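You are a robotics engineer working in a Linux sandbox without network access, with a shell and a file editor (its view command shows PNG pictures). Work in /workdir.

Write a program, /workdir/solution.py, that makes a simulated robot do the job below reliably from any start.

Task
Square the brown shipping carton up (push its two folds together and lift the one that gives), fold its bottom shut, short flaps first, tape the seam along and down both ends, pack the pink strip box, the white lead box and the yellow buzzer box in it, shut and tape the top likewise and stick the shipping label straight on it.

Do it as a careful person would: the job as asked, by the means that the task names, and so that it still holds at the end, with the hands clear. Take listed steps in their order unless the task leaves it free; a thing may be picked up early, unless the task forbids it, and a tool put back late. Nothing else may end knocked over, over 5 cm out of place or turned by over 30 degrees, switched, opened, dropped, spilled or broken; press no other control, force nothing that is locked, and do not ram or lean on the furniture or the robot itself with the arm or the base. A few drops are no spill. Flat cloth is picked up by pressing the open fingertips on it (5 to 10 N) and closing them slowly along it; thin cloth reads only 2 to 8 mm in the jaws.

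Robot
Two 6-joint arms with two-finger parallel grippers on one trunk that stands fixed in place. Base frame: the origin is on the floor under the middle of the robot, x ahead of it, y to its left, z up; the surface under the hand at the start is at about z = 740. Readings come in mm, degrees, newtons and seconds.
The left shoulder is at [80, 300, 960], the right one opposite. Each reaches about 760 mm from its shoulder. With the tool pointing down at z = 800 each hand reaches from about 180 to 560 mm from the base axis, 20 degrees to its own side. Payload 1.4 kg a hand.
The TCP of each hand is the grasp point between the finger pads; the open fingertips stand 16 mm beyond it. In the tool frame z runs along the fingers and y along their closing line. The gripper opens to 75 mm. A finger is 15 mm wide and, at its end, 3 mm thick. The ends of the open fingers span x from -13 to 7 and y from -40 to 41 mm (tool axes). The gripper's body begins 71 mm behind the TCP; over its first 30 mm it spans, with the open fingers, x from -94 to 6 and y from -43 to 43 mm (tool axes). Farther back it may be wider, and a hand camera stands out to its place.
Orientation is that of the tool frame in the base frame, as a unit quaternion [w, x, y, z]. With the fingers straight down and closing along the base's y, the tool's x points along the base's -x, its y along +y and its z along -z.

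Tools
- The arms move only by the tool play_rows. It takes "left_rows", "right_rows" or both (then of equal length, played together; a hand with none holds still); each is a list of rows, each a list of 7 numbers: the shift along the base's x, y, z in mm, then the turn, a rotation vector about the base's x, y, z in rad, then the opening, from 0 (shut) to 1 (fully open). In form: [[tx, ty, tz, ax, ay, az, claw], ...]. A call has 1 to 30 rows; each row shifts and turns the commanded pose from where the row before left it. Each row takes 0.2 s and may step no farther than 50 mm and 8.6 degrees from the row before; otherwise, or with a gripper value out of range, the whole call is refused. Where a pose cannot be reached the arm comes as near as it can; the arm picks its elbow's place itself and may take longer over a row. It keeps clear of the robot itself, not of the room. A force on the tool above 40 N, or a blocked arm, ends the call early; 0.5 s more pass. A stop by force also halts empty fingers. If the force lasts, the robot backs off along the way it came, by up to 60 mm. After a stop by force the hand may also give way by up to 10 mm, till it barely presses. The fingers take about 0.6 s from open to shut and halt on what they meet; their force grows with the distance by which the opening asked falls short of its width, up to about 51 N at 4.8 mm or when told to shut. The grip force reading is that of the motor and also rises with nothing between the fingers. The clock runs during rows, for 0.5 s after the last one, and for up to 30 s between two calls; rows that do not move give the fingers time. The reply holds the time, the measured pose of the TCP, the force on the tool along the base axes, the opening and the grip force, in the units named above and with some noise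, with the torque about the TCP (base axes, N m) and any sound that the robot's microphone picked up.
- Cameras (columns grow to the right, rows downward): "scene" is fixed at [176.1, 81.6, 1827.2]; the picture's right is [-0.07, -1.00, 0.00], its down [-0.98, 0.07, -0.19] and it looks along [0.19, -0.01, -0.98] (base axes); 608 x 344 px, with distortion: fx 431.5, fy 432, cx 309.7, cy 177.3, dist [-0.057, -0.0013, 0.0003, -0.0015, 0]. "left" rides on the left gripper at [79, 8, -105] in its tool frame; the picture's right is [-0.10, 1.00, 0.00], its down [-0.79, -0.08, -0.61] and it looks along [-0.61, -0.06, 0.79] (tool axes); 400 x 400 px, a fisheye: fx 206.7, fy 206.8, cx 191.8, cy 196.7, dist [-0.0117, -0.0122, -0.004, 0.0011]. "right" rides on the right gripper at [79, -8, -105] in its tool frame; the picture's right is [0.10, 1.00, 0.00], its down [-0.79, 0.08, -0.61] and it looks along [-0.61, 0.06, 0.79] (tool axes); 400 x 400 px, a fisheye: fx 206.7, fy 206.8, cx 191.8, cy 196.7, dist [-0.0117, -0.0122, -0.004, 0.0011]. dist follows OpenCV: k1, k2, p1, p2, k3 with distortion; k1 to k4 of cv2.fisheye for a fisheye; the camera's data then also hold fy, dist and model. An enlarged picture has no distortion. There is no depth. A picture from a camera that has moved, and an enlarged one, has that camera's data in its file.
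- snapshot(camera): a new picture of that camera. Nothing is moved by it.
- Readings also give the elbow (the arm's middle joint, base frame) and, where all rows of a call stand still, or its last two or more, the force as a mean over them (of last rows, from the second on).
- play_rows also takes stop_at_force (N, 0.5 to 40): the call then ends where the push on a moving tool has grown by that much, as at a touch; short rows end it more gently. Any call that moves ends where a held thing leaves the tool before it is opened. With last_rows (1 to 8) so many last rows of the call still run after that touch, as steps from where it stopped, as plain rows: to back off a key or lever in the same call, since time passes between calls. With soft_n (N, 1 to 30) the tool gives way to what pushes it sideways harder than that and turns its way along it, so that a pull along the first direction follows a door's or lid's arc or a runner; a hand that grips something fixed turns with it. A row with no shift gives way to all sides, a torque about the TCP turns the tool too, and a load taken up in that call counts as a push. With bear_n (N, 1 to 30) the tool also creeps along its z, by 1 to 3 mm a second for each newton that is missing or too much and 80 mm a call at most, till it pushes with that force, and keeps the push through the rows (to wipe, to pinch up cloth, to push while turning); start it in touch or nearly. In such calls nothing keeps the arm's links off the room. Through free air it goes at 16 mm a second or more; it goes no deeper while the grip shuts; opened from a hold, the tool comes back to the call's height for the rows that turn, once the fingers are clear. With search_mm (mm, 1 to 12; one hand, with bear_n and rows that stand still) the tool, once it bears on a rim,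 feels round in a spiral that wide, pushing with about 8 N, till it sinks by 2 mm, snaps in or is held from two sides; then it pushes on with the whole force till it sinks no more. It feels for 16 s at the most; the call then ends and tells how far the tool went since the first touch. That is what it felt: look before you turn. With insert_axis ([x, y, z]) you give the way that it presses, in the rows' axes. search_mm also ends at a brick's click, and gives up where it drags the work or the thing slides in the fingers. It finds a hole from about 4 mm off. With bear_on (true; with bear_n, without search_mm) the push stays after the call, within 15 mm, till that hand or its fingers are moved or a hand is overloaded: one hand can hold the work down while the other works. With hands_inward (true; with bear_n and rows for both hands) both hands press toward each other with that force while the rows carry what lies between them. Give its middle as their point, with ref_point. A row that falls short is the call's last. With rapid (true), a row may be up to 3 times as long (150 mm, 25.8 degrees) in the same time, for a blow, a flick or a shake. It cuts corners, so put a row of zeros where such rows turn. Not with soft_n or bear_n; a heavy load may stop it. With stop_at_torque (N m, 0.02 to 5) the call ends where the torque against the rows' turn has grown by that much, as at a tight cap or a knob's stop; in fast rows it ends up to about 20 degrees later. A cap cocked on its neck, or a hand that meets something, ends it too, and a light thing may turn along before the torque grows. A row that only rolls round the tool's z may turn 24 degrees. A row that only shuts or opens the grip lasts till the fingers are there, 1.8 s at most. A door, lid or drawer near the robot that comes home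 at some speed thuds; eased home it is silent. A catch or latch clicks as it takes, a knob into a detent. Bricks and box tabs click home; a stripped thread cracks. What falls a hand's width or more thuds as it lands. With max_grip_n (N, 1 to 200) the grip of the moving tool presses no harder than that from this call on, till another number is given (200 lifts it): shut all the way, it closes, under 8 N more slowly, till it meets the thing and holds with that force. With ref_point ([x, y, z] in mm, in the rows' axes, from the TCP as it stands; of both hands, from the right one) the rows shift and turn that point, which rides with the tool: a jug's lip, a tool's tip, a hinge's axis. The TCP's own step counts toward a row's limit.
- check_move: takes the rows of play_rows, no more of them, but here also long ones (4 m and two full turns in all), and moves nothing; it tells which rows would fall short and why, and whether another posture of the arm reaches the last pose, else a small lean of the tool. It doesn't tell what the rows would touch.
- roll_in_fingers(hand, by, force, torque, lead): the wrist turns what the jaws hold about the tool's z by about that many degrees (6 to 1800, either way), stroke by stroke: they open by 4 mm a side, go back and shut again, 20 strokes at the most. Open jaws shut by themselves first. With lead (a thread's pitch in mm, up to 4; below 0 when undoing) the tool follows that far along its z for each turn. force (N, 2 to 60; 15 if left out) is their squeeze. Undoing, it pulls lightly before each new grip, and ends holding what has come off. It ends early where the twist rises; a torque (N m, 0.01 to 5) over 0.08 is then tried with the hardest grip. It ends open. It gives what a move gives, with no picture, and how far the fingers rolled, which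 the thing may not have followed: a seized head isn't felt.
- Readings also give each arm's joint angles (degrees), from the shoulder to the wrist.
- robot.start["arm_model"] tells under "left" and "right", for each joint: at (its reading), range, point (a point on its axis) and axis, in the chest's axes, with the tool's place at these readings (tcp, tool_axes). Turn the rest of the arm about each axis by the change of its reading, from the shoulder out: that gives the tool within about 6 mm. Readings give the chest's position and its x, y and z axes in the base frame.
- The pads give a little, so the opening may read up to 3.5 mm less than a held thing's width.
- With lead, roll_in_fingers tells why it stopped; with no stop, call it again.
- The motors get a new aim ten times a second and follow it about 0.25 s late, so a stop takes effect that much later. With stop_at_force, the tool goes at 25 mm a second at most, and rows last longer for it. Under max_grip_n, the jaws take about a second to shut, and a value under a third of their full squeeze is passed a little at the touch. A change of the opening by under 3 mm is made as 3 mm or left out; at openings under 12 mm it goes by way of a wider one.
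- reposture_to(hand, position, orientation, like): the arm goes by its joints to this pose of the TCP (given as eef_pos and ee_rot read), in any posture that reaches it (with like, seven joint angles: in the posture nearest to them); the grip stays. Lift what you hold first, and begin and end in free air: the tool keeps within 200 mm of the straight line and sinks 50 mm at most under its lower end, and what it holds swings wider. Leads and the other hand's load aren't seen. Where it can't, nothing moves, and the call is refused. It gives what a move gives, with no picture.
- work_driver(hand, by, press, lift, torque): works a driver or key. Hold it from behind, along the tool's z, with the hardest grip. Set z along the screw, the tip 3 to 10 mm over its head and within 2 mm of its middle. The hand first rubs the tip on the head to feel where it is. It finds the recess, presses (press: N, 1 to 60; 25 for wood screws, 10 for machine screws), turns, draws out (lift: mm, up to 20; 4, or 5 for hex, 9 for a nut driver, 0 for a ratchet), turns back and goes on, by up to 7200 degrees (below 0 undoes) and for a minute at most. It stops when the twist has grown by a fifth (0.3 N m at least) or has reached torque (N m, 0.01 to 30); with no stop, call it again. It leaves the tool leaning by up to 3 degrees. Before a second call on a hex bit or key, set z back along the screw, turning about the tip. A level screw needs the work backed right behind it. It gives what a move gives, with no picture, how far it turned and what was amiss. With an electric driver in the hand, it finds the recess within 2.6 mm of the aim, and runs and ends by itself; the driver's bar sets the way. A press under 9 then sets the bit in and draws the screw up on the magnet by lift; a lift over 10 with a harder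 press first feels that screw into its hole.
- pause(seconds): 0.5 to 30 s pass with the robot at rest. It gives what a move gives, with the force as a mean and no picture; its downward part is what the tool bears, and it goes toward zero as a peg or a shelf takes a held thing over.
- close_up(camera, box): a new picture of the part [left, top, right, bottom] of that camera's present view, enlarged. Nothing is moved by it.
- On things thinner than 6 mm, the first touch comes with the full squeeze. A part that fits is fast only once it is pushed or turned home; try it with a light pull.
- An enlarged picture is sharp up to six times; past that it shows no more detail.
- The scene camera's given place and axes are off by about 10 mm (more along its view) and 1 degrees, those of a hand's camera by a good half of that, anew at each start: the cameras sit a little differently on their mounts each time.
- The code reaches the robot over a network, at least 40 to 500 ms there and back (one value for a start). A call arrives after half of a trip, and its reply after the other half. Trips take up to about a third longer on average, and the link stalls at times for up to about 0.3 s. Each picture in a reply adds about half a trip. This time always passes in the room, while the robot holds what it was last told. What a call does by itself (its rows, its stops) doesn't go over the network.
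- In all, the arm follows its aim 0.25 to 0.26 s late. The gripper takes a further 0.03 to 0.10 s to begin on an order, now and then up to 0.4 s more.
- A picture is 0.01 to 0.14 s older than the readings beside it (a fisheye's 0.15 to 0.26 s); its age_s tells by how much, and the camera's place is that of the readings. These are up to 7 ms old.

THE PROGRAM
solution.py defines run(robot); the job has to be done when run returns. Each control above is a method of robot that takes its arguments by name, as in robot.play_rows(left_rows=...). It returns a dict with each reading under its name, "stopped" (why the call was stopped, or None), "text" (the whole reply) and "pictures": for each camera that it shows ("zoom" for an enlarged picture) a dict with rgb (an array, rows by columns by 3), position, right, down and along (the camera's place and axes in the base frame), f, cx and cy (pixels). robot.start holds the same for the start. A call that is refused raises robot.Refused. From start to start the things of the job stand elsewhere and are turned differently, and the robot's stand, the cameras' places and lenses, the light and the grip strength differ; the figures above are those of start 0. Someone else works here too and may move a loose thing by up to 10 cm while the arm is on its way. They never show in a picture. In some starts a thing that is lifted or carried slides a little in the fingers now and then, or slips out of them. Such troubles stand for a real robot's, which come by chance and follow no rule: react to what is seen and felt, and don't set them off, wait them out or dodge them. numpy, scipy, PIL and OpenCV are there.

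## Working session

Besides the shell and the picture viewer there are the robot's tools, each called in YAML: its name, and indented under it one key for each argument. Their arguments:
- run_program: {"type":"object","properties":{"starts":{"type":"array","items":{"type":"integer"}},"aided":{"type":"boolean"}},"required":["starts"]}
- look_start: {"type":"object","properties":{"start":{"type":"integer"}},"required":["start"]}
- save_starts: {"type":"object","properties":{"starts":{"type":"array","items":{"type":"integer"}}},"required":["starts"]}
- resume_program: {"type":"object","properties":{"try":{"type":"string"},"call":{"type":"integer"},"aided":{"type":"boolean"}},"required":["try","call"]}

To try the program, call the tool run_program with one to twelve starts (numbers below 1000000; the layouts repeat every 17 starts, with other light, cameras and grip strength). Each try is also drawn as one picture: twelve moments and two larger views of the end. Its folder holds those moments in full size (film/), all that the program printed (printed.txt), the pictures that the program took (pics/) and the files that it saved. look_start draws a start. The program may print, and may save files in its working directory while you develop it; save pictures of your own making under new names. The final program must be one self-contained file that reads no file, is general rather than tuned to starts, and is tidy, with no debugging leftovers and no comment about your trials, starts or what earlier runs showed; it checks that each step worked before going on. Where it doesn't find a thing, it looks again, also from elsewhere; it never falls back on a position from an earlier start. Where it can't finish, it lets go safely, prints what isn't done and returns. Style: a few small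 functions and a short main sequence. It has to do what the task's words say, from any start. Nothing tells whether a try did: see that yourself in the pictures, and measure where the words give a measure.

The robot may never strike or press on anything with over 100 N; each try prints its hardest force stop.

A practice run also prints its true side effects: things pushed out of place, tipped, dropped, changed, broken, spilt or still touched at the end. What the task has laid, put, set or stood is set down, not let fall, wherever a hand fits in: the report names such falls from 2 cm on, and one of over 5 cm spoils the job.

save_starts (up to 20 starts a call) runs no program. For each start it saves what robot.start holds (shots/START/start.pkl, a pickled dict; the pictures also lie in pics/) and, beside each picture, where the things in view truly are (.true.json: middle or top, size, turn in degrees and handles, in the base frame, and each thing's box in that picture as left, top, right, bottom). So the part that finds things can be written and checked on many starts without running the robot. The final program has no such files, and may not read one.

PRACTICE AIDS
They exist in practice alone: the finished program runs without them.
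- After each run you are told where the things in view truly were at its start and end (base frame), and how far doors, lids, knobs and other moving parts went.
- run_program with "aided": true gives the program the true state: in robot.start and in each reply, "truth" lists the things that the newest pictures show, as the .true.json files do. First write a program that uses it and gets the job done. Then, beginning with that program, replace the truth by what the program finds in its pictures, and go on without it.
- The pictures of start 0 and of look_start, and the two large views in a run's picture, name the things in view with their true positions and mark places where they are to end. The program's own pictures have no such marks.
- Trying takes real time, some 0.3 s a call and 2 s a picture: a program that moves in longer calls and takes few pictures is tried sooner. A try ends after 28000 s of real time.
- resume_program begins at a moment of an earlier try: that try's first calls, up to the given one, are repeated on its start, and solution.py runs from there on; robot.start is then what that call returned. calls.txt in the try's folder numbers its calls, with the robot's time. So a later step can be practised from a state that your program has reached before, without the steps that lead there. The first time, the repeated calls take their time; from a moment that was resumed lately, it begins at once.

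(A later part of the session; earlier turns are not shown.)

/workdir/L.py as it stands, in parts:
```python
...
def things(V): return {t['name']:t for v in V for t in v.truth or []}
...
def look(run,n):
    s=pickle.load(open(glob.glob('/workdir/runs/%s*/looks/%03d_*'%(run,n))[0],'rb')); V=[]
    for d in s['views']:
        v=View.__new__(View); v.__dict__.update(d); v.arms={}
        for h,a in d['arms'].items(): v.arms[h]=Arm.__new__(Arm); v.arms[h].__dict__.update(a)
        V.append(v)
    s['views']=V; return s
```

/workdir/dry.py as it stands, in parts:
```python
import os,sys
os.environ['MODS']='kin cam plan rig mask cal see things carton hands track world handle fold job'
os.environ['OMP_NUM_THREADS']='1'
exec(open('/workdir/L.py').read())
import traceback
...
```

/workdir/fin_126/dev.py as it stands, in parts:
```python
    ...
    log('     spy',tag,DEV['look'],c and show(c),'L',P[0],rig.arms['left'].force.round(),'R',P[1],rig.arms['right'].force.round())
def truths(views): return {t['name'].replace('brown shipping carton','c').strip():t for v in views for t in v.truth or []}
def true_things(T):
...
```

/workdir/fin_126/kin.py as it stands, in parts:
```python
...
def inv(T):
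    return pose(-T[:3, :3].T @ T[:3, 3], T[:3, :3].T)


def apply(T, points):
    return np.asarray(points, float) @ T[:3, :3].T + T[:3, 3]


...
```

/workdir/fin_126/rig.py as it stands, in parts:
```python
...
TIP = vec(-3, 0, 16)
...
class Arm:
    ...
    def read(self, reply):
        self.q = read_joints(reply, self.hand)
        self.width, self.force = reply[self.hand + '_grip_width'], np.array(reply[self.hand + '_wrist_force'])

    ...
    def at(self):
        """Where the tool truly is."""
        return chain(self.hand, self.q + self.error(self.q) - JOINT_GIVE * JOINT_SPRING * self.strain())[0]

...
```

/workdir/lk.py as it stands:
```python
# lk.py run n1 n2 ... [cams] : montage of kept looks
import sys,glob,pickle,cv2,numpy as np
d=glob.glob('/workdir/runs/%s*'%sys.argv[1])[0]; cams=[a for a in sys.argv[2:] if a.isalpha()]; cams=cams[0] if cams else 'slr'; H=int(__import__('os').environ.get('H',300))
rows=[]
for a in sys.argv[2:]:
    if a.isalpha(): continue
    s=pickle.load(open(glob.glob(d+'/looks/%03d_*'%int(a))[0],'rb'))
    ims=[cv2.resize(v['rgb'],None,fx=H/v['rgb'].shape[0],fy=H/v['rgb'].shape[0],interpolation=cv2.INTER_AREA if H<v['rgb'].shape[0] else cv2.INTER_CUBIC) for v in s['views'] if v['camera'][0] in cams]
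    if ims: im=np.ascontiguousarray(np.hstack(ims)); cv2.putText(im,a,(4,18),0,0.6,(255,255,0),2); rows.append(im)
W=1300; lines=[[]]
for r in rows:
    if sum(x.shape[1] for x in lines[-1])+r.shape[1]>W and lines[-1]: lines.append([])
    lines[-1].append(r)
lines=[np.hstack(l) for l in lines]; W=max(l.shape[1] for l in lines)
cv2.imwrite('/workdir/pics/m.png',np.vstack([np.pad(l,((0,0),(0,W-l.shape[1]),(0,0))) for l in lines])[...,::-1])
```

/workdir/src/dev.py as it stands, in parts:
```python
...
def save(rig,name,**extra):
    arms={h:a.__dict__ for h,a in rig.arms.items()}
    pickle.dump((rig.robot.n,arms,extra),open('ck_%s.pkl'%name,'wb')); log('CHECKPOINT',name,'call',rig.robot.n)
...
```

```bash
cd /workdir && awk '/== 6 pack/,0' runs/126_start63/log.txt | grep -v -E "score|arrived|down [0-9]|site" | cut -c1-190 | head -120
```

```text
== 6 pack call 643 t760
   #53 t769 white [420. 399.] -0 err [-0.1 -3.9] -0.0 ['s', 'l']
   grip t776 l at [452.7 398.6 776.6] err [-1.1 -0.4 -0.7] 0.2deg F [-4.  -0.8  2.9] w 54.0
   #54 t785 sl [384.   39.1 843. ] yaw -1.5 tip 0 w=92 n=2 f=-4 l=1 r=1 fit 0.05 | off [ 1.5 -1. ] -1.1  tip 0
   #55 t785 s [385.6  39.3 843. ] yaw -1.3 tip 0 w=92 n=2 f=-4 l=1 r=1 fit 0.23 | off [ 3.1 -0.9] -0.9  tip 0
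MISHAP the carton is not as it should be call 664
   #56 t807 white [421. 400.] 0 err [ 0.6 -2.1] 0.5 ['s', 'l']
   #57 t810 sl [382.2  37.9 843. ] yaw 0.5 tip 0 w=92 n=2 f=-1 l=-1 r=3 fit 0.55 | off [-0.3 -2.3] 0.9  tip 0
   #58 t810 gun [ 471. -506.] 36 err [-0.6  2.6] 0.2 ['s', 'r']
   #59 t810 label [ 593. -333.] 7 err [-2.7  1.9] 0.7 ['s', 'r']
   #60 t810 yellow [602. 396.] -2 err [-3.3 -6.1] -0.3 ['s', 'l']
   #61 t810 pink [313. 340.] 160 err [ 1.2 -3.9] -0.9 ['s', 'l']
   #62 t810 white [420. 399.] -1 err [-0.4 -3.3] -0.6 ['s', 'l']
   #63 t818 white [421. 398.] -0 err [ 0.9 -3.7] -0.1 ['s', 'l']
   grip t826 l at [453.  398.6 777. ] err [-1.7  0.5 -0.2] 0.2deg F [-2.4 -0.8  1.7] w 54.0
   #64 t835 sl [386.5  37.7 843. ] yaw -1.4 tip 0 w=92 n=2 f=-1 l=-1 r=3 fit 0.07 | off [ 4.  -2.4] -1.0  tip 0
   down -2 t849 l at [419.8  55.5 790.1] err [-0.6  0.4  1.6] 0.3deg F [-0.3 -0.4  1. ] w 54.0
   #65 t856 sl [388.8  39.1 843. ] yaw -1.0 tip 0 w=92 n=2 f=-1 l=-1 r=3 fit 0.57 | off [ 2.8 -0.3] -1.8  tip 0
    packed 0.97
     boxes pink  [-303.  -83.  -85.] 161 tilt 0 white [-54.  39. -77.] -92 tilt 0 yello [-367.  210.  -86.] -1 tilt 0
   #67 t864 yellow [603. 399.] -2 err [-2.3 -2.6] -0.2 ['s', 'l']
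   grip t869 l at [568.8 400.  770.3] err [-0.1 -0.2 -1. ] 0.4deg F [1.1 0.3 2.1] w 53.2
   #68 t878 sl [388.9  40.1 843. ] yaw -0.3 tip 0 w=92 n=2 f=-1 l=-1 r=3 fit 0.55 | off [2.9 0.7] -1.1  tip 0
   down -2 t892 l at [426.1   8.6 790.4] err [ 3.9 -4.2  8. ] 1.4deg F [-1.1  0.9  2.5] w 52.9
   #69 t898 sl [395.8  36.3 843. ] yaw 0.3 tip 0 w=92 n=2 f=-1 l=-1 r=3 fit 0.63 | off [ 3.8 -1.6] -1.6  tip 0
    packed 0.87
     boxes pink  [-308.  -83.  -85.] 161 tilt 0 white [-55.  38. -77.] -91 tilt 0 yello [ 59.  41. -79.] -87 tilt 0
   #71 t906 pink [313. 340.] 160 err [ 1.7 -3.5] -0.5 ['s', 'l']
   grip t913 l at [313.5 342.1 774.1] err [ 3.6  0.5 -0.8] 0.8deg F [-3.6 -1.   1.4] w 51.0
   #72 t922 sl [399.7  36.1 843. ] yaw 0.4 tip 0 w=92 n=2 f=-1 l=-1 r=3 fit 0.23 | off [ 7.7 -1.8] -1.5  tip 0
   down -2 t936 l at [367.9  40.2 789.3] err [-0.8  0.8  3.9] 0.4deg F [-0.6  0.2  0.3] w 50.8
   #73 t942 sl [394.3  35.2 843. ] yaw 0.5 tip 0 w=92 n=2 f=-1 l=-1 r=3 fit 0.41 | off [ 3.3 -2.7] -1.4  tip 0
    packed 0.97
     boxes pink  [ -7. -35. -78.] 91 tilt 0 white [-56.  40. -77.] -91 tilt 0 yello [ 58.  41. -79.] -88 tilt 0
== 7 fold_top_short_flaps call 814 t942
   #75 t953 slr [393.1  36.  843. ] yaw 1.6 tip 0 w=92 n=2 f=-1 l=1 r=3 fit 0.33 | off [ 2.1 -1.9] -0.3  tip 0
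    short by -1
   short t966 l at [387.9 107.1 825.9] err [-3.1 -4.1  0. ] 0.8deg F [-0.5 -1.9  5. ] w 0.0
   short t966 r at [390.5 -32.9 825. ] err [-4.5  1.7 -0.9] 0.7deg F [-1.2  1.5  4.3] w 0.0
   #76 t970 slr [387.9  36.1 843. ] yaw 1.3 tip 0 w=92 n=2 f=-1 l=64 r=63 fit 0.38 | off [ 3.7 -1.1] 0.0  tip 0
== 8 fold_long_flaps call 834 t970
   #77 t976 slr [388.3  36.2 843. ] yaw 0.9 tip 0 w=92 n=2 f=-0 l=64 r=63 fit 0.35 | off [ 4. -1.] -0.4 f+4 tip 0
   flap t982 l at [466.5 141.4 902.7] err [ 0.9 -0.   2.8] 0.4deg F [-2.9 -0.2  0.6] w 2.4
   #78 t989 slr [425.8 -74.5 843. ] yaw -5.5 tip 0 w=92 n=2 f=-0 l=64 r=63 fit 0.37 | off [ 1.  -0.9] -0.4  tip 0
   #79 t998 slr [425.6 -73.4 843. ] yaw -5.5 tip 0 w=92 n=2 f=-0 l=64 r=63 fit 0.36 | off [0.8 0.3] -0.5  tip 0
   bridge t1003 r at [386.1 -16.8 883.1] err [-4.1  0.3 25. ] 3.6deg F [-1.7 -4.1 13.5] w 0.0
   far t1011 l at [470.3  24.1 911.6] err [10.9 -3.7 48.2] 6.6deg F [ 1.4  4.1 13.1] w 17.8
   #80 t1019 slr [449.8 -71.8 843. ] yaw 2.1 tip 0 w=92 n=2 f=69 l=89 r=89 fit 0.23 | off [-1.8 -2.3] -2.2 w+5 tip 1
   #81 t1023 slr [450.7 -71.7 843. ] yaw 2.8 tip 0 w=92 n=5 f=71 l=89 r=89 fit 0.32 | off [-1.1 -2.3] -1.5 w+5 n+7 tip 1
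    near 16 6 [-23.8  13.2  63.7]
    near 19 4 [-25.   15.7  61.1]
    near 20 5 [-24.7  17.2  60.2]
    near 21 6 [-24.5  18.2  59.5]
    near 22 8 [-24.9  18.8  58.3]
    near 29 9 [-25.   26.5  57. ]
    near 38 10 [-24.8  35.8  52.7]
    near 48 9 [-25.5  45.8  46.4]
    near 47 8 [-25.6  45.6  46.4]
    near 47 10 [-25.8  44.1  46.3]
    near 47 12 [-25.6  44.5  45.5]
    near 48 12 [-25.8  44.9  45.6]
    near 48 12 [-25.8  44.9  45.6]
    near 48 12 [-25.8  44.9  45.6]
   #82 t1042 slr [450.7 -68.3 843. ] yaw 4.6 tip 0 w=92 n=65 f=74 l=89 r=89 fit 0.26 | off [-0.3 -0.2] -0.3 w+5 n+20 tip 0
STOP stopped in row 7 (right hand): the held thing left the tool; the commanded pose is now the measured one [] []
   #83 t1052 slr [482.1 -75.6 843. ] yaw 9.4 tip 0 w=92 n=96 f=41 l=89 r=89 fit 0.21 | off [ 0.9 -1.4] -0.1 w+5 n+71 tip 0
== 9 tape_seam call 910 t1052
shy 0
   #84 t1063 slr [480.7 -74.3 843. ] yaw 9.5 tip 0 w=92 n=96 f=41 l=89 r=89 fit 0.26 | off [-0.4 -0.1] -0.1 w+5 n+71 tip 0
   slid t1073 l at [368.5  61.8 830.5] err [ 3.4 -5.4  5. ] 2.0deg F [-4.2  2.7  0.3] w 56.2
   slid t1073 r at [ 424.1 -177.6  827.7] err [-7.4  9.7  2.3] 2.8deg F [-4.4 -0.8  2.2] w 55.9
   #85 t1076 slr [398.7 -56.7 843. ] yaw 48.3 tip 0 w=92 n=96 f=41 l=89 r=89 fit 0.33 | off [ 1.6 -0.3] 0.1 w+5 n+71 tip 0
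   #86 t1090 gun [ 474. -510.] 35 err [ 2.1 -1.8] -0.8 ['s', 'r']
   grip t1098 r at [ 448.8 -548.1  763.4] err [-0.3 -0.2 -0.6] 0.2deg F [-2.2  1.   0.8] w 21.9
   #87 t1106 sl [397.3 -58.7 843. ] yaw 47.7 tip 0 w=92 n=28 f=38 l=89 r=89 fit 0.31 | off [ 0.3 -2.3] -0.4 w+5 tip 0
   #88 t1117 s [394.7 -61.1 843. ] yaw 50.8 tip 0 w=92 n=86 f=90 l=89 r=89 fit 0.33 | off [0.4 1.4] -0.2 w+5 n+66 tip 0
     ready roller [161.7  -3.9 -29.9] F [-1.2 -0.1 -2.4] w 21.9 grip off [-2.  -6.5 -0.8]
     up roller [126.2  -4.  -21.8] F [ 5.   0.6 -7.6] w 21.9 
     over roller [92.  -2.9 16.9] F [ 5.2  3.4 -4.7] w 21.9 
     HEARD heard: snap
     first half roller [ 7.  -0.8 14.8] F [3.9 2.5 2.3] w 21.9 grip off [ 1.4 -5.  -0.8]
     second half roller [-89.2   0.2  14.1] F [ 3.2 -1.1  2. ] w 21.9 
     edge roller [-100.4   -1.1   14.2] F [ 1.6 -2.3  1.8] w 21.9 
     round roller [-133.7   -0.7  -20.5] F [-0.8 -1.2 -0.6] w 21.9 
     down roller [-125.8   -1.1  -54.3] F [-5.2 -0.5 -0.9] w 21.9 grip off [-0.8 -4.1 -2.7]
     HEARD heard: snap
     cut roller [-130.8    7.7  -46. ] F [-4.3  3.4 -3.4] w 21.9 
     away roller [-160.6   -0.8  -71.5] F [ 2.2 -3.9 -3.9] w 21.9 
   #92 t1201 gun [ 480. -516.] 33 err [ 1.6 -2.2] -0.6 ['s', 'r']
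   #93 t1201 s [395.6 -62.7 843. ] yaw 51.3 tip 0 w=92 n=86 f=90 l=89 r=89 fit 0.31 | off [0.7 0.4] 0.1 w+5 n+66 f+37 tip 0
camera left (-40, 62, 0, 230) 10 1.00
camera right (100, 50, 0, 230) 8 0.82
   #95 t1214 slr [395.8 -62.5 843. ] yaw 51.3 tip 0 w=92 n=21 f=56 l=89 r=89 fit 0.38 | off [0.9 0.4] 0.2 w+5 tip 0
MISHAP the tape does not hold the seam call 1026
   #96 t1229 sr [395.8 -62.2 843. ] yaw 51.7 tip 0 w=92 n=21 f=58 l=90 r=91 fit 0.52 | off [0.9 0.7] 0.6 w+5 f+5 tip 0
   #97 t1229 gun [ 478. -512.] 34 err [-1.2  2.2] 0.9 ['s', 'r']
   #98 t1229 label [ 593. -334.] 7 err [-2.5  1.5] 0.7 ['s', 'r']
   #99 t1240 gun [ 481. -514.] 33 err [ 1.8 -0.1] -0.2 ['s', 'r']
   grip t1249 r at [ 453.1 -550.4  759.7] err [-1.7  1.3 -4.3] 0.7deg F [ 0.9 -1.8  0.1] w 21.9
   #100 t1259 sl [397.8 -64.1 843. ] yaw 51.1 tip 0 w=92 n=25 f=50 l=90 r=91 fit 0.32 | off [ 2.9 -1.2] 0.0 w+5 n+5 tip 0
   #101 t1271 s [392.9 -66.2 843. ] yaw 52.9 tip 0 w=92 n=89 f=88 l=90 r=91 fit 0.36 | off [0.1 1.4] -0.4 w+5 n+70 tip 0
     ready roller [163.5  -1.5 -30.4] F [-0.7 -0.4 -3. ] w 21.9 grip off [-3.6 -8.3 -0.4]
     up roller [126.4  -3.5 -23.5] F [ 4.3  1.3 -8. ] w 21.9 
     over roller [94.6 -1.9 19.4] F [ 5.1  3.6 -3. ] w 21.9 
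     HEARD heard: snap
     first half roller [ 8.5  1.4 14.4] F [4.4 2.6 3.3] w 21.9 grip off [-0.9 -5.7  1.7]
     second half roller [-91.5   1.2  14. ] F [ 0.8 -0.2  4.2] w 21.9 
     edge roller [-111.9   -1.4   12.4] F [ 0.  -1.2  0.1] w 21.9 
     round roller [-135.    -0.5  -21.1] F [-0.7 -0.1 -0.7] w 21.9 
     down roller [-126.1    1.8  -52.8] F [-6.5 -1.3 -1. ] w 21.9 grip off [-1.9 -4.6 -0.1]
     cut roller [-131.     8.   -46.5] F [-4.2  4.5 -3.6] w 21.9 
     away roller [-158.2   -4.5  -74.7] F [ 3.4 -3.6 -3.5] w 21.9 
   #105 t1355 gun [ 485. -519.] 31 err [ 1.5 -1.7] -1.2 ['s', 'r']
   #106 t1355 s [395.  -68.7 843. ] yaw 53.8 tip 0 w=92 n=89 f=88 l=90 r=91 fit 0.31 | off [0.7 0.4] 0.1 w+5 n+70 tip 0
camera left (-40, 62, 0, 230) 10 1.00
camera right (100, 50, 0, 230) 7 0.80
   #108 t1368 slr [395.3 -68.5 843. ] yaw 54.0 tip 0 w=92 n=19 f=55 l=90 r=91 fit 0.38 | off [1.1 0.6] 0.3 w+5 tip 0
MISHAP the tape does not hold the seam call 1141
   #109 t1384 sr [395.4 -67.9 843. ] yaw 54.3 tip 0 w=92 n=19 f=58 l=92 r=92 fit 0.52 | off [1.1 1.2] 0.6 w+5 f+5 l+4 tip 0
   #110 t1384 gun [ 483. -514.] 33 err [-1.   2.8] 0.2 ['s', 'r']
```

```bash
cd /workdir && sed -n '/^def short_tool/,$p' fin/hands.py; sed -n '/^def fold_short_flap/,$p' fin/fold.py
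```

```text
def short_tool(S, hand, stage):
    """A hand on its way to folding the short flap at its end."""
    return end_tool(S, hand, SHORT_FOLD[stage][:3], *SHORT_FOLD[stage][3:])


def fold_tools(F, angle, out=(0, 0), up=0):
    """Both hands on the two folds of the lying carton, whose walls stand at this angle; F lies under its lower wall."""
    astride = np.interp(angle, (45, 86), (0, 1))
    fold = vec(111 + out[1] - 7 * astride, -25, 7 + up + 5 * astride) + turn(Y, -angle) @ (150, 0, 0)
    right = tool(fold, slanted(0, -30 - angle / 8), x=-Y, point=TIP + (0, 9, 0))
    return {'left': F @ tool((-115 - out[0], -25, 2 + up), slanted(0, 35), x=-Y), 'right': F @ about(fold, right[:3, 1], -10) @ right}


def lip_tool(S, off, deep=22):
    """The left hand's jaws round the upper flap of a lying carton, coming from above and from the left."""
    along, across = turn(X, -28) @ -Z, turn(X, -28) @ Y
    return S @ pose((0, 77, 77) + along * deep + across * off, axes(along * np.cos(0.66) + X * np.sin(0.66), x=-X))


def hang_tool(S):
    """The left hand that holds the standing carton by its far flap."""
    return S @ pose((0, 77, 55), axes(slanted(0, 38), x=-X))


def wall_tool(S, angle, off=10, z=-20):
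    """The left hand's far finger outside the left wall, which stands at this angle."""
    p = vec(-110, 75, z) + turn(Z, angle) @ (-100, off, 0)
    return end_tool(S, 'left', (-p[0], p[1] - 38, z), 48)


def flap_tool(S, angle=0, height=54, out=88):
    """The left hand's fingers astride the far flap, which is folded by this angle."""
    return about(apply(S, (0, 77, 0)), S[:3, 0], angle) @ end_tool(S, 'left', (out, 77, height), 69)


def bridge_tool(S, p):
    """The right hand lying over both short flaps."""
    return S @ tool(p, slanted(194, 47), x=turn(Z, 14) @ (-1, 0, 1))


def near_tool(S, angle, height):
    """The open right hand's near fingertip on the near flap, which is folded by this angle."""
    return end_tool(S, 'right', vec(-25, -39, 0) + turn(X, -angle) @ (0, -5, height), 34)


def corner_tool(S, hand, out=0, shy=0):
    """Open jaws round an upright edge of the carton: the far left one, or the near right one, where shy keeps the hand off the robot's trunk."""
    end, swivel = -SIDE[hand], azimuth_of(S[:3, 1])
    outward = unit((end, -end, 0))
    azimuth, twist, tilt = (45 - 0.75 * swivel, 12 - 0.5 * swivel, 48) if hand == 'left' else (20 - 0.6 * swivel + 25 * shy, -8, 48 - 13 * shy)
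    return S @ tool(vec(end * 114, -end * 79, -26) + outward * (out - 21), slanted(azimuth_of(-outward) + azimuth, tilt), y=-turn(Z, twist + 90) @ outward)


def clamp_tool(K, hand, out=0):
    """Open fingertips on an end wall of the carton whose middle is K."""
    end = -SIDE[hand]
    R = turn(X, -33) @ axes((-end * np.cos(0.244), np.sin(0.244), 0), x=Y)
    return K @ pose(vec(end * (114 + out), -25, 8) - R @ TIP, R)


def gun_at(S, along, height, lean):
    """Pose of the tape gun whose roller is at this place over the seam and which runs to the left."""
    R = turn(Y, lean) @ np.column_stack([-Z, X, -Y])
    return S @ pose((along, 0, height) - R @ ROLLER, R)


def side_tool(S, p):
    """The left hand reaching onto the carton from its far side."""
    return aimed(apply(S, p), azimuth_of(S[:3, 1]) - 143, 60, -60)


def box_grip(size, off, tilt, deep=17):
    return tool((-off, 0, size[2] / 2 - deep), slanted(0, tilt), x=X)


def label_grip(azimuth, pitch, deep=14):
    return tool((deep - 57, 0, 0), slanted(azimuth, 90 - pitch), y=Z)


GRIP_TO_TAPE = tool((-42, -17, -5), slanted(0, 15), x=X, point=np.zeros(3))
def fold_short_flaps(rig, *hands):
    """Each hand pushes the short flap at its end in and down into the opening; tells whether they stay there."""
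    reach(rig, lambda S: {hand: shifted(short_tool(far_wall_frame(rig.carton), hand, 0), 12 * Z) for hand in hands}, 0, 'walls', *hands)
    S = far_wall_frame(rig.carton)
    way = {hand: [short_tool(S, hand, k) for k in range(7)] for hand in hands}
    push = {hand: [S[:3, :3] @ turn(Y, SIDE[hand] * a) @ (SIDE[hand] * f, 0, 0) for f, a in ((4, 0), (5, 10), (4, 35), (3, 65), (3, 90), (3, 105))] for hand in hands}
    rig.move({hand: way[hand][0] for hand in hands})
    rig.settle(*hands)
    rig.move({hand: way[hand][1:4] for hand in hands}, push={hand: push[hand][:3] for hand in hands}, speed=22)
    short_by = max(-SIDE[hand] * apply(inv(S) @ rig.arms[hand].at(), TIP)[0] for hand in hands) - 70
    log('    short by %.0f' % short_by)  #D
    if short_by < 15:
        rig.move({hand: way[hand][4:] for hand in hands}, push={hand: push[hand][3:] for hand in hands}, speed=30)
        status(rig, 'short', hands)  #D
    away = ((75, 0, 25), (150, 10, 70)) if short_by < 15 else ((150, 30, 60),)
    rig.move({hand: [end_tool(S, hand, p, 42) for p in away] for hand in hands}, push=dict.fromkeys(hands, NONE), speed=70)
    if short_by < 15:
        note_carton(rig, Carton(S, **{**rig.carton.angles, 'walls': 90, **dict.fromkeys(hands, 62)}))
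    see_carton(rig, 'walls', *hands)
    return min(rig.carton.angles[hand] for hand in hands) > 42


def take_far_flap(rig):
    """Take the far flap with the left hand, leaning it out a little unless it is folded already."""
    for _ in range(3):
        if rig.arms['left'].least_width:
            return
        angle = rig.carton.angles['far'] if rig.carton.angles['far'] > 18 else -2
        S = reach(rig, lambda S: {'left': flap_tool(S, angle, 66, 140)}, 0.75, 'far')
        rig.move({'left': flap_tool(S, angle)}, speed=60)
        rig.settle('left')
        rig.grip({'left': 0})
        if not caught_flap(rig, 'left'):
            rig.move({'left': flap_tool(S, angle, 66, 140)}, {'left': 0.75})
    check(rig.arms['left'].least_width, 'the long flap was not caught')


def fold_bottom_short_flaps(rig):
    """One hand holds the carton by its far flap while the other folds the short flap at its end."""
    if rig.carton.angles['left'] < 42:
        hand_over(rig)
        check(any(true_walls(rig) or fold_short_flaps(rig, 'left') for _ in range(4)), 'a short flap did not fold')
    take_far_flap(rig)
    if rig.arms['right'].least_width:
        rig.grip({'right': 0.8})
        rig.move({'right': [end_tool(rig.carton.S, 'right', p[:3], 42, p[3]) for p in ((70, 77, 80, 5), (120, 68, 92, 12), (160, 45, 85, 15))]}, push={'right': NONE})
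    for _ in range(3):
        if fold_short_flaps(rig, 'right'):
            return
        rig.move({'left': about(apply(rig.carton.S, (0, 77, 0)), rig.carton.S[:3, 0], -5) @ rig.arms['left'].aim}, push={'left': -3 * Z})
    raise Failed('a short flap did not fold')


def fold_top_short_flaps(rig):
    check(any(fold_short_flaps(rig, *SIDE) for _ in range(2)), 'a short flap did not fold')


def long_flap_poses(S):
    return {'left': [flap_tool(S, 0, 70, 155), flap_tool(S, 69), flap_tool(S, 66, 62, 150)],
            'right': [bridge_tool(S, (-62, -43, 2)), near_tool(S, -14, 60)]}


def fold_far_flap(rig):
    """Fold the far flap, which is in the left hand, while the right one keeps the short flaps down."""
    left, S = rig.arms['left'], rig.carton.S
    goal, will_do = site(rig, Carton(seam_frame(405, -55, S[2, 3]), **rig.carton.angles), long_flap_poses, (0, -5, -10))
    if not will_do(S):
        held = inv(S) @ left.aim
        note_carton(rig, Carton(goal, **rig.carton.angles))
        rig.firm({'left': [blend(S, goal, s) @ held for s in (0.3, 0.6, 1, 1)]}, speed=60)
        rig.relax('left')
        S = see_carton(rig)
    if rig.carton.angles['far'] < 30:
        S = reach(rig, lambda S: {'right': bridge_tool(S, (20, -34, 100))}, 0)
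        rig.move({'right': bridge_tool(S, (-64, -43, 60)), 'left': flap_tool(S)})
        rig.settle('right')
        rig.move({'right': bridge_tool(S, (-62, -43, 2))}, push={'right': -4 * Z}, speed=40)
        status(rig, 'bridge', ['right'])  #D
        rig.move({'left': [flap_tool(S, angle) for angle in (14, 27, 40)]}, push={'left': NONE}, spin=14)
        rig.move({'right': [bridge_tool(S, (-50, -44, 40)), bridge_tool(S, (20, -44, 100))]}, push={'right': NONE})
    rig.move({'left': [flap_tool(S, angle) for angle in (52, 62, 69)]}, spin=14)
    status(rig, 'far', ['left'])  #D
    note_carton(rig, rig.carton.changed(far=68, left=89, right=89))


def push_near_flap(rig):
    """Push the near flap round its crease, as hard as it needs, while the left hand holds against it."""
    left, right = rig.arms['left'], rig.arms['right']
    S = reach(rig, lambda S: {'right': shifted(near_tool(S, -14, 60), 40 * Z)}, 1, 'far', 'near')
    check(rig.carton.angles['far'] > 45, 'the far long flap did not fold')
    rig.move({'right': near_tool(S, -14, 60)})
    rig.settle('right')
    rig.move({'right': near_tool(S, 0, 60)}, speed=40)
    held, angle, force = inv(left.at()) @ S, 0, 6
    left.point = apply(held, (-20, 25, 19))
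    for _ in range(14):
        across, down = force * np.cos(np.radians(angle)), force * np.sin(np.radians(angle)) + 1.5
        rig.move({'right': near_tool(S, angle + 8, 60), 'left': left.aim}, push={'right': across * S[:3, 1] - down * Z, 'left': (2 - across) * S[:3, 1]}, speed=40)
        tip = apply(inv(left.at() @ held) @ right.at(), TIP) + 39 * Y
        reached = np.degrees(np.arctan2(tip[1] + 5, tip[2]))
        log('    near', '%.0f %.0f' % (reached, force), tip)  #D
        angle, force = max(angle, reached), np.clip(force + 0.25 * (angle + 7 - reached), 4, 12)
        if angle > 52:
            break
    rig.move({'left': left.aim, 'right': near_tool(S, 62, 52)}, push={'left': NONE, 'right': 2 * S[:3, 1] - 8 * Z}, speed=40)
    left.point = TIP
    check(angle > 33, 'the near long flap did not fold')
    return see_carton(rig, 'far', near=65)


def fold_long_flaps(rig):
    """Fold the far flap over the short ones, push the near one after it and crease both."""
    if min(rig.carton.angles['near'], rig.carton.angles['far']) < 30:
        take_far_flap(rig)
        fold_far_flap(rig)
        S = push_near_flap(rig)
        rig.grip({'left': 16 / 75})
        rig.move({'left': [flap_tool(S, 68, 58, 112), flap_tool(S, 66, 62, 150)]}, speed=40)
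        rig.move({'right': end_tool(S, 'right', (-10, 0, 3), 34)}, {'right': 40 / 75}, {'right': -14 * Z}, speed=30, rest=3)
        rig.move({'right': [end_tool(S, 'right', p, 34) for p in ((0, 0, 40), (40, 0, 85))]}, push={'right': NONE})
        see_carton(rig, 'far', 'near', near=46, far=46)
        check(min(rig.carton.angles['near'], rig.carton.angles['far']) > 30, 'the long flaps did not fold')


def slide_carton(rig, goal, will_do):
    """Take the standing carton between the open jaws by two opposite edges and slide it to the goal."""
    def corners(S, out=0, up=0):
        return {hand: shifted(corner_tool(S, hand, out, shy), up * Z) for hand in SIDE}

    def squeeze(S):
        return {hand: SIDE[hand] * 6 * S[:3, :3] @ unit((114, -79, 0)) for hand in SIDE}
    for _ in range(4):
        if will_do(rig.carton.S):
            return
        shy = choose((0, 0.5, 1), lambda s: 6 * s, lambda s: ease(rig, 'right', [corner_tool(S, 'right', 42, s) for S in (rig.carton.S, goal)], FIXED, 56))[0]
        log('shy', shy)  #D
        S = reach(rig, lambda S: corners(S, 42, 15), 0.75)
        rig.move(corners(S, 16))
        rig.settle(*SIDE)
        rig.move(corners(S), push=squeeze(S), speed=30)
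        way = [blend(S, goal, s) for s in np.linspace(0, 1, 7)[1:]]
        note_carton(rig, Carton(goal, **rig.carton.angles))
        rig.move({hand: [corners(G)[hand] for G in way] for hand in SIDE}, push={hand: [squeeze(G)[hand] for G in way] for hand in SIDE}, speed=60)
        rig.settle(*SIDE, within=3, tries=2)
        status(rig, 'slid')  #D
        rig.move({hand: [corners(goal, 16)[hand], corners(goal, 42, 15)[hand]] for hand in SIDE}, push=dict.fromkeys(SIDE, NONE), speed=60)
        see_carton(rig)
    check((gap(rig.carton.S, goal) < vec(35, 10)).all(), 'the carton could not be slid into place')
```

```bash
cd /workdir && H=250 python3 lk.py 126_start63 79 80 81 82 83; awk '/== 8 fold/,/== 9/' runs/126_start66/log.txt | cut -c1-170;  awk '/== 8 fold/,/== 9/' runs/126_start51/log.txt | cut -c1-170
```

```text
== 8 fold_long_flaps call 975 t1452
   #69 t1460 slr [373.1  39.6 843. ] yaw 1.0 tip 0 w=93 n=-0 f=-2 l=65 r=63 fit 0.38 | off [0.4 1.3] -0.6  tip 0
   flap t1468 l at [448.8 143.8 900.1] err [-1.6 -1.2  0.2] 0.3deg F [-4.  -2.6  0.4] w 2.6
site (10, -40, -5) worth 10
   #70 t1477 slr [415.9 -91.4 843. ] yaw -5.0 tip 0 w=93 n=-0 f=-2 l=65 r=63 fit 0.47 | off [-0.8  2.4] 0.0  tip 0
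   #71 t1489 slr [416.5 -92.3 843. ] yaw -5.8 tip 0 w=93 n=-0 f=-2 l=65 r=63 fit 0.40 | off [-0.4  1.8] -0.7  tip 0
   bridge t1498 r at [378.1 -37.2 853.1] err [-3.2 -1.4 -5. ] 0.8deg F [1.  0.9 5.6] w 0.0
   far t1507 l at [449.1   6.1 864.4] err [-1.7 -2.7  1. ] 1.6deg F [-0.4 -0.7  4.4] w 2.6
   #72 t1518 slr [415.1 -89.7 843. ] yaw -5.5 tip 0 w=93 n=-0 f=67 l=89 r=89 fit 0.32 | off [-0.7  2.1] -0.3  tip 0
    near 13 6 [-27.1   8.4  59.5]
    near 16 5 [-27.4  11.4  59.1]
    near 18 6 [-27.3  13.7  58.4]
    near 17 7 [-27.   12.8  57.7]
    near 22 9 [-27.6  18.4  57.1]
    near 31 9 [-27.8  27.3  53.3]
    near 43 9 [-27.8  38.5  46.4]
    near 54 8 [-27.1  47.2  37.9]
   #73 t1539 slr [415.5 -90.7 843. ] yaw -5.5 tip 0 w=93 n=65 f=67 l=89 r=89 fit 0.34 | off [-0.4  1.2] -0.3  tip 0
   #74 t1552 slr [409.1 -99.4 843. ] yaw -5.4 tip 0 w=93 n=47 f=43 l=89 r=89 fit 0.42 | off [-0.9  1.9] -0.3  tip 0
== 9 tape_seam call 1040 t1552
== 8 fold_long_flaps call 693 t818
   #60 t824 slr [363.8  39.4 843. ] yaw 1.6 tip 0 w=93 n=1 f=-3 l=63 r=63 fit 0.35 | off [0.4 0.7] 0.1  tip 0
   flap t828 l at [441.1 145.9 901.1] err [1.2 0.3 1.2] 0.5deg F [-1.4  0.8  0.1] w 2.7
site (20, 0, 0) worth 10
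   #61 t834 slr [424.2 -53.1 843. ] yaw 0.4 tip 0 w=93 n=1 f=-3 l=63 r=63 fit 0.46 | off [-0.4  2. ] 0.1  tip 0
   #62 t841 slr [424.5 -54.4 843. ] yaw 0.2 tip 0 w=93 n=1 f=-3 l=63 r=63 fit 0.44 | off [-0.6  1.2] -0.3  tip 0
   bridge t848 r at [381.   -7.8 851.3] err [-2.6 -5.9 -6.8] 1.6deg F [0.5 0.1 6.2] w 0.0
   far t856 l at [447.4  51.5 865.4] err [-0.5  1.7  2. ] 1.0deg F [2.  0.1 3.5] w 2.7
   #63 t866 slr [425.  -54.4 843. ] yaw 1.0 tip 0 w=93 n=-1 f=66 l=89 r=89 fit 0.36 | off [ 0.  -0.3] 0.1  tip 0
    near 13 6 [-23.9   8.7  60.4]
    near 16 5 [-23.9  12.6  59.4]
    near 17 5 [-23.8  13.3  58.2]
    near 19 7 [-23.5  15.5  58.4]
    near 21 8 [-23.2  18.   58.6]
    near 30 9 [-22.5  26.2  55.1]
    near 42 9 [-23.9  38.6  48. ]
    near 54 8 [-23.9  48.3  38.1]
   #64 t879 slr [424.8 -53.7 843. ] yaw 0.8 tip 0 w=93 n=65 f=69 l=89 r=89 fit 0.33 | off [-0.3  0.4] -0.1 n-9 tip 0
   #65 t888 slr [414.2 -65.8 843. ] yaw 1.2 tip 0 w=93 n=49 f=42 l=89 r=89 fit 0.42 | off [-0.5  0.9] 0.2  tip 0
== 9 tape_seam call 757 t888
```

View /workdir/pics/m.png

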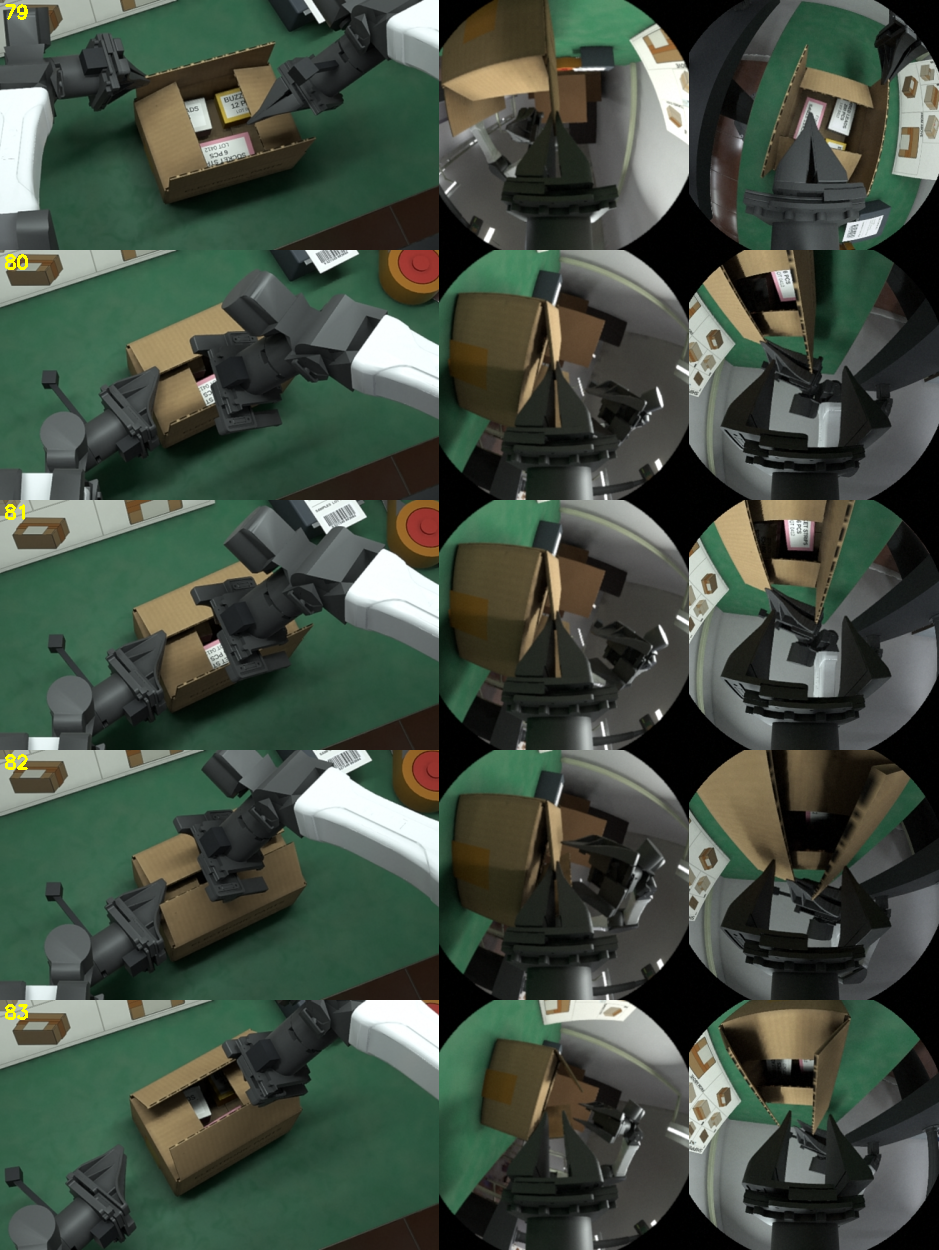

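```bash
cd /workdir && cat > /tmp/a9.py <<'E'
import os
os.environ['MODS']='kin cam plan rig mask cal see things carton hands track world handle fold job'
exec(open('/workdir/L.py').read())
for n in map(int,sys.argv[2:]):
    s=look(sys.argv[1],n); T=things(s['views'])
    print(n,{k.replace('brown shipping carton','').replace(' flap','').strip():round(t['now']) for k,t in T.items() if 'now' in t and 'bottom' not in k})
E
python3 /tmp/a9.py 126_start63 76 77 78 79 80 81 82 83 84 87 88 95; H=520 python3 lk.py 126_start63 79 80 l r; awk '$1>=853 && $1<=868' runs/126_start63/trace.txt | cut -c1-330
```

```text
76 {'right top': 62, 'left top': 63, 'left wall': 87, 'right wall': 87, 'front top': -4, 'back top': 0, 'back wall': 93}
77 {'right top': 62, 'left top': 63, 'right wall': 87, 'left wall': 87, 'front top': -4, 'back top': 0, 'back wall': 93}
78 {'right top': 62, 'back top': 0, 'left top': 62, 'front top': -1, 'left wall': 87, 'right wall': 87, 'back wall': 93}
79 {'back top': 0, 'left top': 62, 'front top': -1, 'right top': 62, 'left wall': 87, 'back wall': 93, 'right wall': 87}
80 {'left top': 87, 'back top': -1, 'left wall': 92, 'front top': 69, 'back wall': 88, 'right top': 89}
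81 {'left top': 87, 'back top': -1, 'left wall': 92, 'front top': 69, 'back wall': 88, 'right top': 89}
82 {'back top': 45, 'left top': 89, 'front top': 70, 'left wall': 92, 'right top': 89, 'back wall': 88, 'right wall': 92}
83 {'back top': 25, 'left wall': 92, 'left top': 88, 'right top': 88, 'front top': 40, 'back wall': 88, 'right wall': 92}
84 {'left wall': 92, 'left top': 88, 'right wall': 92, 'right top': 88, 'front top': 40, 'back top': 25, 'back wall': 88}
87 {'left top': 88, 'back top': 25, 'front top': 40, 'left wall': 92, 'back wall': 88, 'right top': 88, 'right wall': 92}
88 {'left top': 89, 'left wall': 92, 'front top': 87, 'back top': 20, 'back wall': 88, 'right top': 90}
95 {'right top': 89, 'right wall': 92, 'left top': 88, 'left wall': 92, 'back top': 20, 'front top': 53, 'back wall': 88}
853 t988.9 0 glance<see_carton<fold_far_flap 
856 t995.5 27 move<travel<reach | r q [  8.9  22.5 102.1  55.   44.4  89.2] trail [0.3 1.1 0.8 0.5 1.1 1.9] F [-0.7 -0.4  2.  -9.  -7.  -2. ] w 0.0 g 40 
857 t996.3 1 settle<reach<fold_far_flap | r q [  8.9  22.5 102.3  54.9  44.7  91.4] trail [ 0.3  1.1  0.6 -0.6  1.   0.9] F [  1.3  -1.3   1.4 -11.   -2.    2. ] w 0.0 g 40 
859 t997.5 0 glance<see_carton<reach 
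862 t999.6 5 move<fold_far_flap<fold_long_flaps | l q [-16.3  45.7  74.7  30.4 -67.2  60.5] trail [-0.  -0.6  0.2  1.3  1.   2.9] F [ 8.6  0.2  2.2 31.  31.   0. ] w 2.4 g 55 | r q [ 22.1  27.1 106.   33.2  43.3 108.7] trail [ 0.1  0.9  0.8 -1.3 -1.   1.3] F [-0.9 -0.2  1.9  5.   4.   5. ] w 0.0 g 41 
863 t1000.5 1 settle<fold_far_flap<fold_long_flaps | r q [ 21.8  27.1 106.   32.4  43.2 109.5] trail [-0.1  0.9  0.8 -1.1 -0.9  1.1] F [-0.2  1.1  2.2 -1.   3.   4. ] w 0.0 g 40 
864 t1002.7 8 move<fold_far_flap<fold_long_flaps | r q [ 21.2  31.7 110.6  23.1  46.  108.4] trail [ 0.2  4.7  1.2 -0.9 -7.2 -0. ] F [ -1.7  -4.1  13.5 -35.   11.   -5. ] w 0.0 g 41 
865 t1006.3 15 move<fold_far_flap<fold_long_flaps | l q [-18.9  28.6 119.2 -31.4 -58.4  64. ] trail [-0.5  0.4  2.3  0.6  0.4  7.5] F [  6.6  -2.7   6.5  48.  166.   10. ] w 8.4 g 55 
866 t1008.3 7 move<fold_far_flap<fold_long_flaps | r q [  9.   20.4 105.5  52.4  44.8  91.6] trail [ 0.2 -1.  -1.3  1.5  0.7 -0.7] F [-0.4  0.7 -3.  -9.  -4.  -4. ] w 0.0 g 40 
867 t1011.1 11 move<fold_far_flap<fold_long_flaps | l q [-20.2  39.  132.9 -80.1 -56.4  75.9] trail [-1.   3.6  2.6  4.8  2.9  6.6] F [  1.4   4.1  13.1  18.  159.  -70. ] w 17.8 g 55 
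868 t1017.0 26 move<travel<reach | r q [ 32.9  12.5  98.8  45.6  23.8 -44.6] trail [ 0.4  1.2  0.5 -1.3  0.8 -1.8] F [-0.2 -0.2  1.5 -6.   4.  -6. ] w 75.1 g 0 
```

```bash
cd /workdir && cat > /tmp/a10.py <<'E'
import os
os.environ['MODS']='kin cam plan rig mask cal see things carton hands track world handle fold job'
exec(open('/workdir/L.py').read())
np.set_printoptions(precision=1,suppress=True,linewidth=200)
for n in map(int,sys.argv[2:]):
    s=look(sys.argv[1],n); S=s['true'][0]
    print(n,S[:3,3],*['%s tip %s aim %s w %.1f F %s'%(h[0],apply(inv(S)@a.at(),TIP),apply(inv(S)@a.aim,TIP),a.width,a.force) for h,a in s['views'][0].arms.items()])
E
python3 /tmp/a10.py 126_start63 79 80 81 82; python3 /tmp/a10.py 126_start51 62 63 64; H=330 python3 lk.py 126_start63 80 82; cp pics/m.png pics/m1.png;  H=330 python3 lk.py 126_start51 63 64; python3 -c "
from PIL import Image
a,b=Image.open('pics/m1.png'),Image.open('pics/m.png'); c=Image.new('RGB',(max(a.width,b.width),a.height+b.height)); c.paste(a,(0,0)); c.paste(b,(0,a.height)); c.save('pics/m.png')"; grep -h -E "^   (bridge|far) " runs/12[46]_*/log.txt | awk '{print}' | sed 's/ at \[[^]]*\]//' | sort -k1,1 -s | cut -c1-90 | awk '/bridge/ {b++; if (b%1==0) print}' | sed 's/ \+/ /g' | awk -F'[][]' '{split($2,e," "); split($4,f," "); printf "%s/%s ", e[3], f[3]} END {print ""}'
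```

```text
79 [424.7 -73.7 842.8] l tip [-85.3  81.   56.5] aim [-86.8  79.1  54.1] w 2.4 F [-8.1  2.5  1.7] r tip [ 20.9 -34.1  99.6] aim [ 20.5 -33.  100.2] w 0.0 F [ 1.3 -1.3  1.4]
80 [451.6 -69.6 844.5] l tip [-78.4  14.3  19.7] aim [-80.4  15.1  17.1] w 2.7 F [-0.2 -0.4  1.2] r tip [-32.8 -79.2  94.6] aim [-33.5 -78.7  95.8] w 75.1 F [-3.5 -2.2 -1.5]
81 [451.8 -69.4 844.3] l tip [-78.6  14.5  19.4] aim [-80.3  14.8  17.1] w 2.7 F [-0.2 -0.5  0.9] r tip [-24.9 -59.5  97.3] aim [-26.  -59.2  95.7] w 75.1 F [-4.8 -1.5 -1.4]
82 [451.  -68.1 843. ] l tip [-78.6  13.6  17.7] aim [-78.7  16.3  19.2] w 3.0 F [ 2.4 -0.8  0.2] r tip [-19.  -11.4  25.2] aim [-21.3   4.9  28.8] w 75.1 F [ 0.2 -0.1  9.8]
62 [425.  -55.6 842.8] l tip [-89.5  79.8  54.7] aim [-88.   79.6  54.1] w 2.7 F [-6.3  2.2  1.6] r tip [ 18.1 -35.7  99.3] aim [ 17.4 -34.8 100.2] w 0.0 F [-4.9 -0.4 -1.1]
63 [425.  -54.1 842.9] l tip [-89.9  26.4  20.7] aim [-87.4  27.1  19.4] w 2.7 F [ 1.5 -0.6  3.6] r tip [-24.1 -59.2  96.1] aim [-25.4 -58.4  97.2] w 74.9 F [ 0.5  0.4 -2.5]
64 [425.1 -54.1 842.9] l tip [-89.1  25.5  19.3] aim [-87.4  27.1  19.4] w 2.6 F [0.9 0.3 2.3] r tip [-24.4  14.9  25.2] aim [-24.8   4.5  28.9] w 74.7 F [0.4 0.9 6.5]
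-9.6/6.1 -6.8/6.2 -2.9/6.9 -5.9/4.9 -7./5.8 -3.8/6.2 20.4/13. -0.4/7.5 -6.7/6. 2.9/6.5 1.5/8.2 -4.5/5.3 -4.6/5.9 -6.1/5.1 -0.7/5.8 25./13.5 -4.2/5.7 -9.8/5.1 -5./5.6 -5.4/6.5 -6.6/5.4 
```

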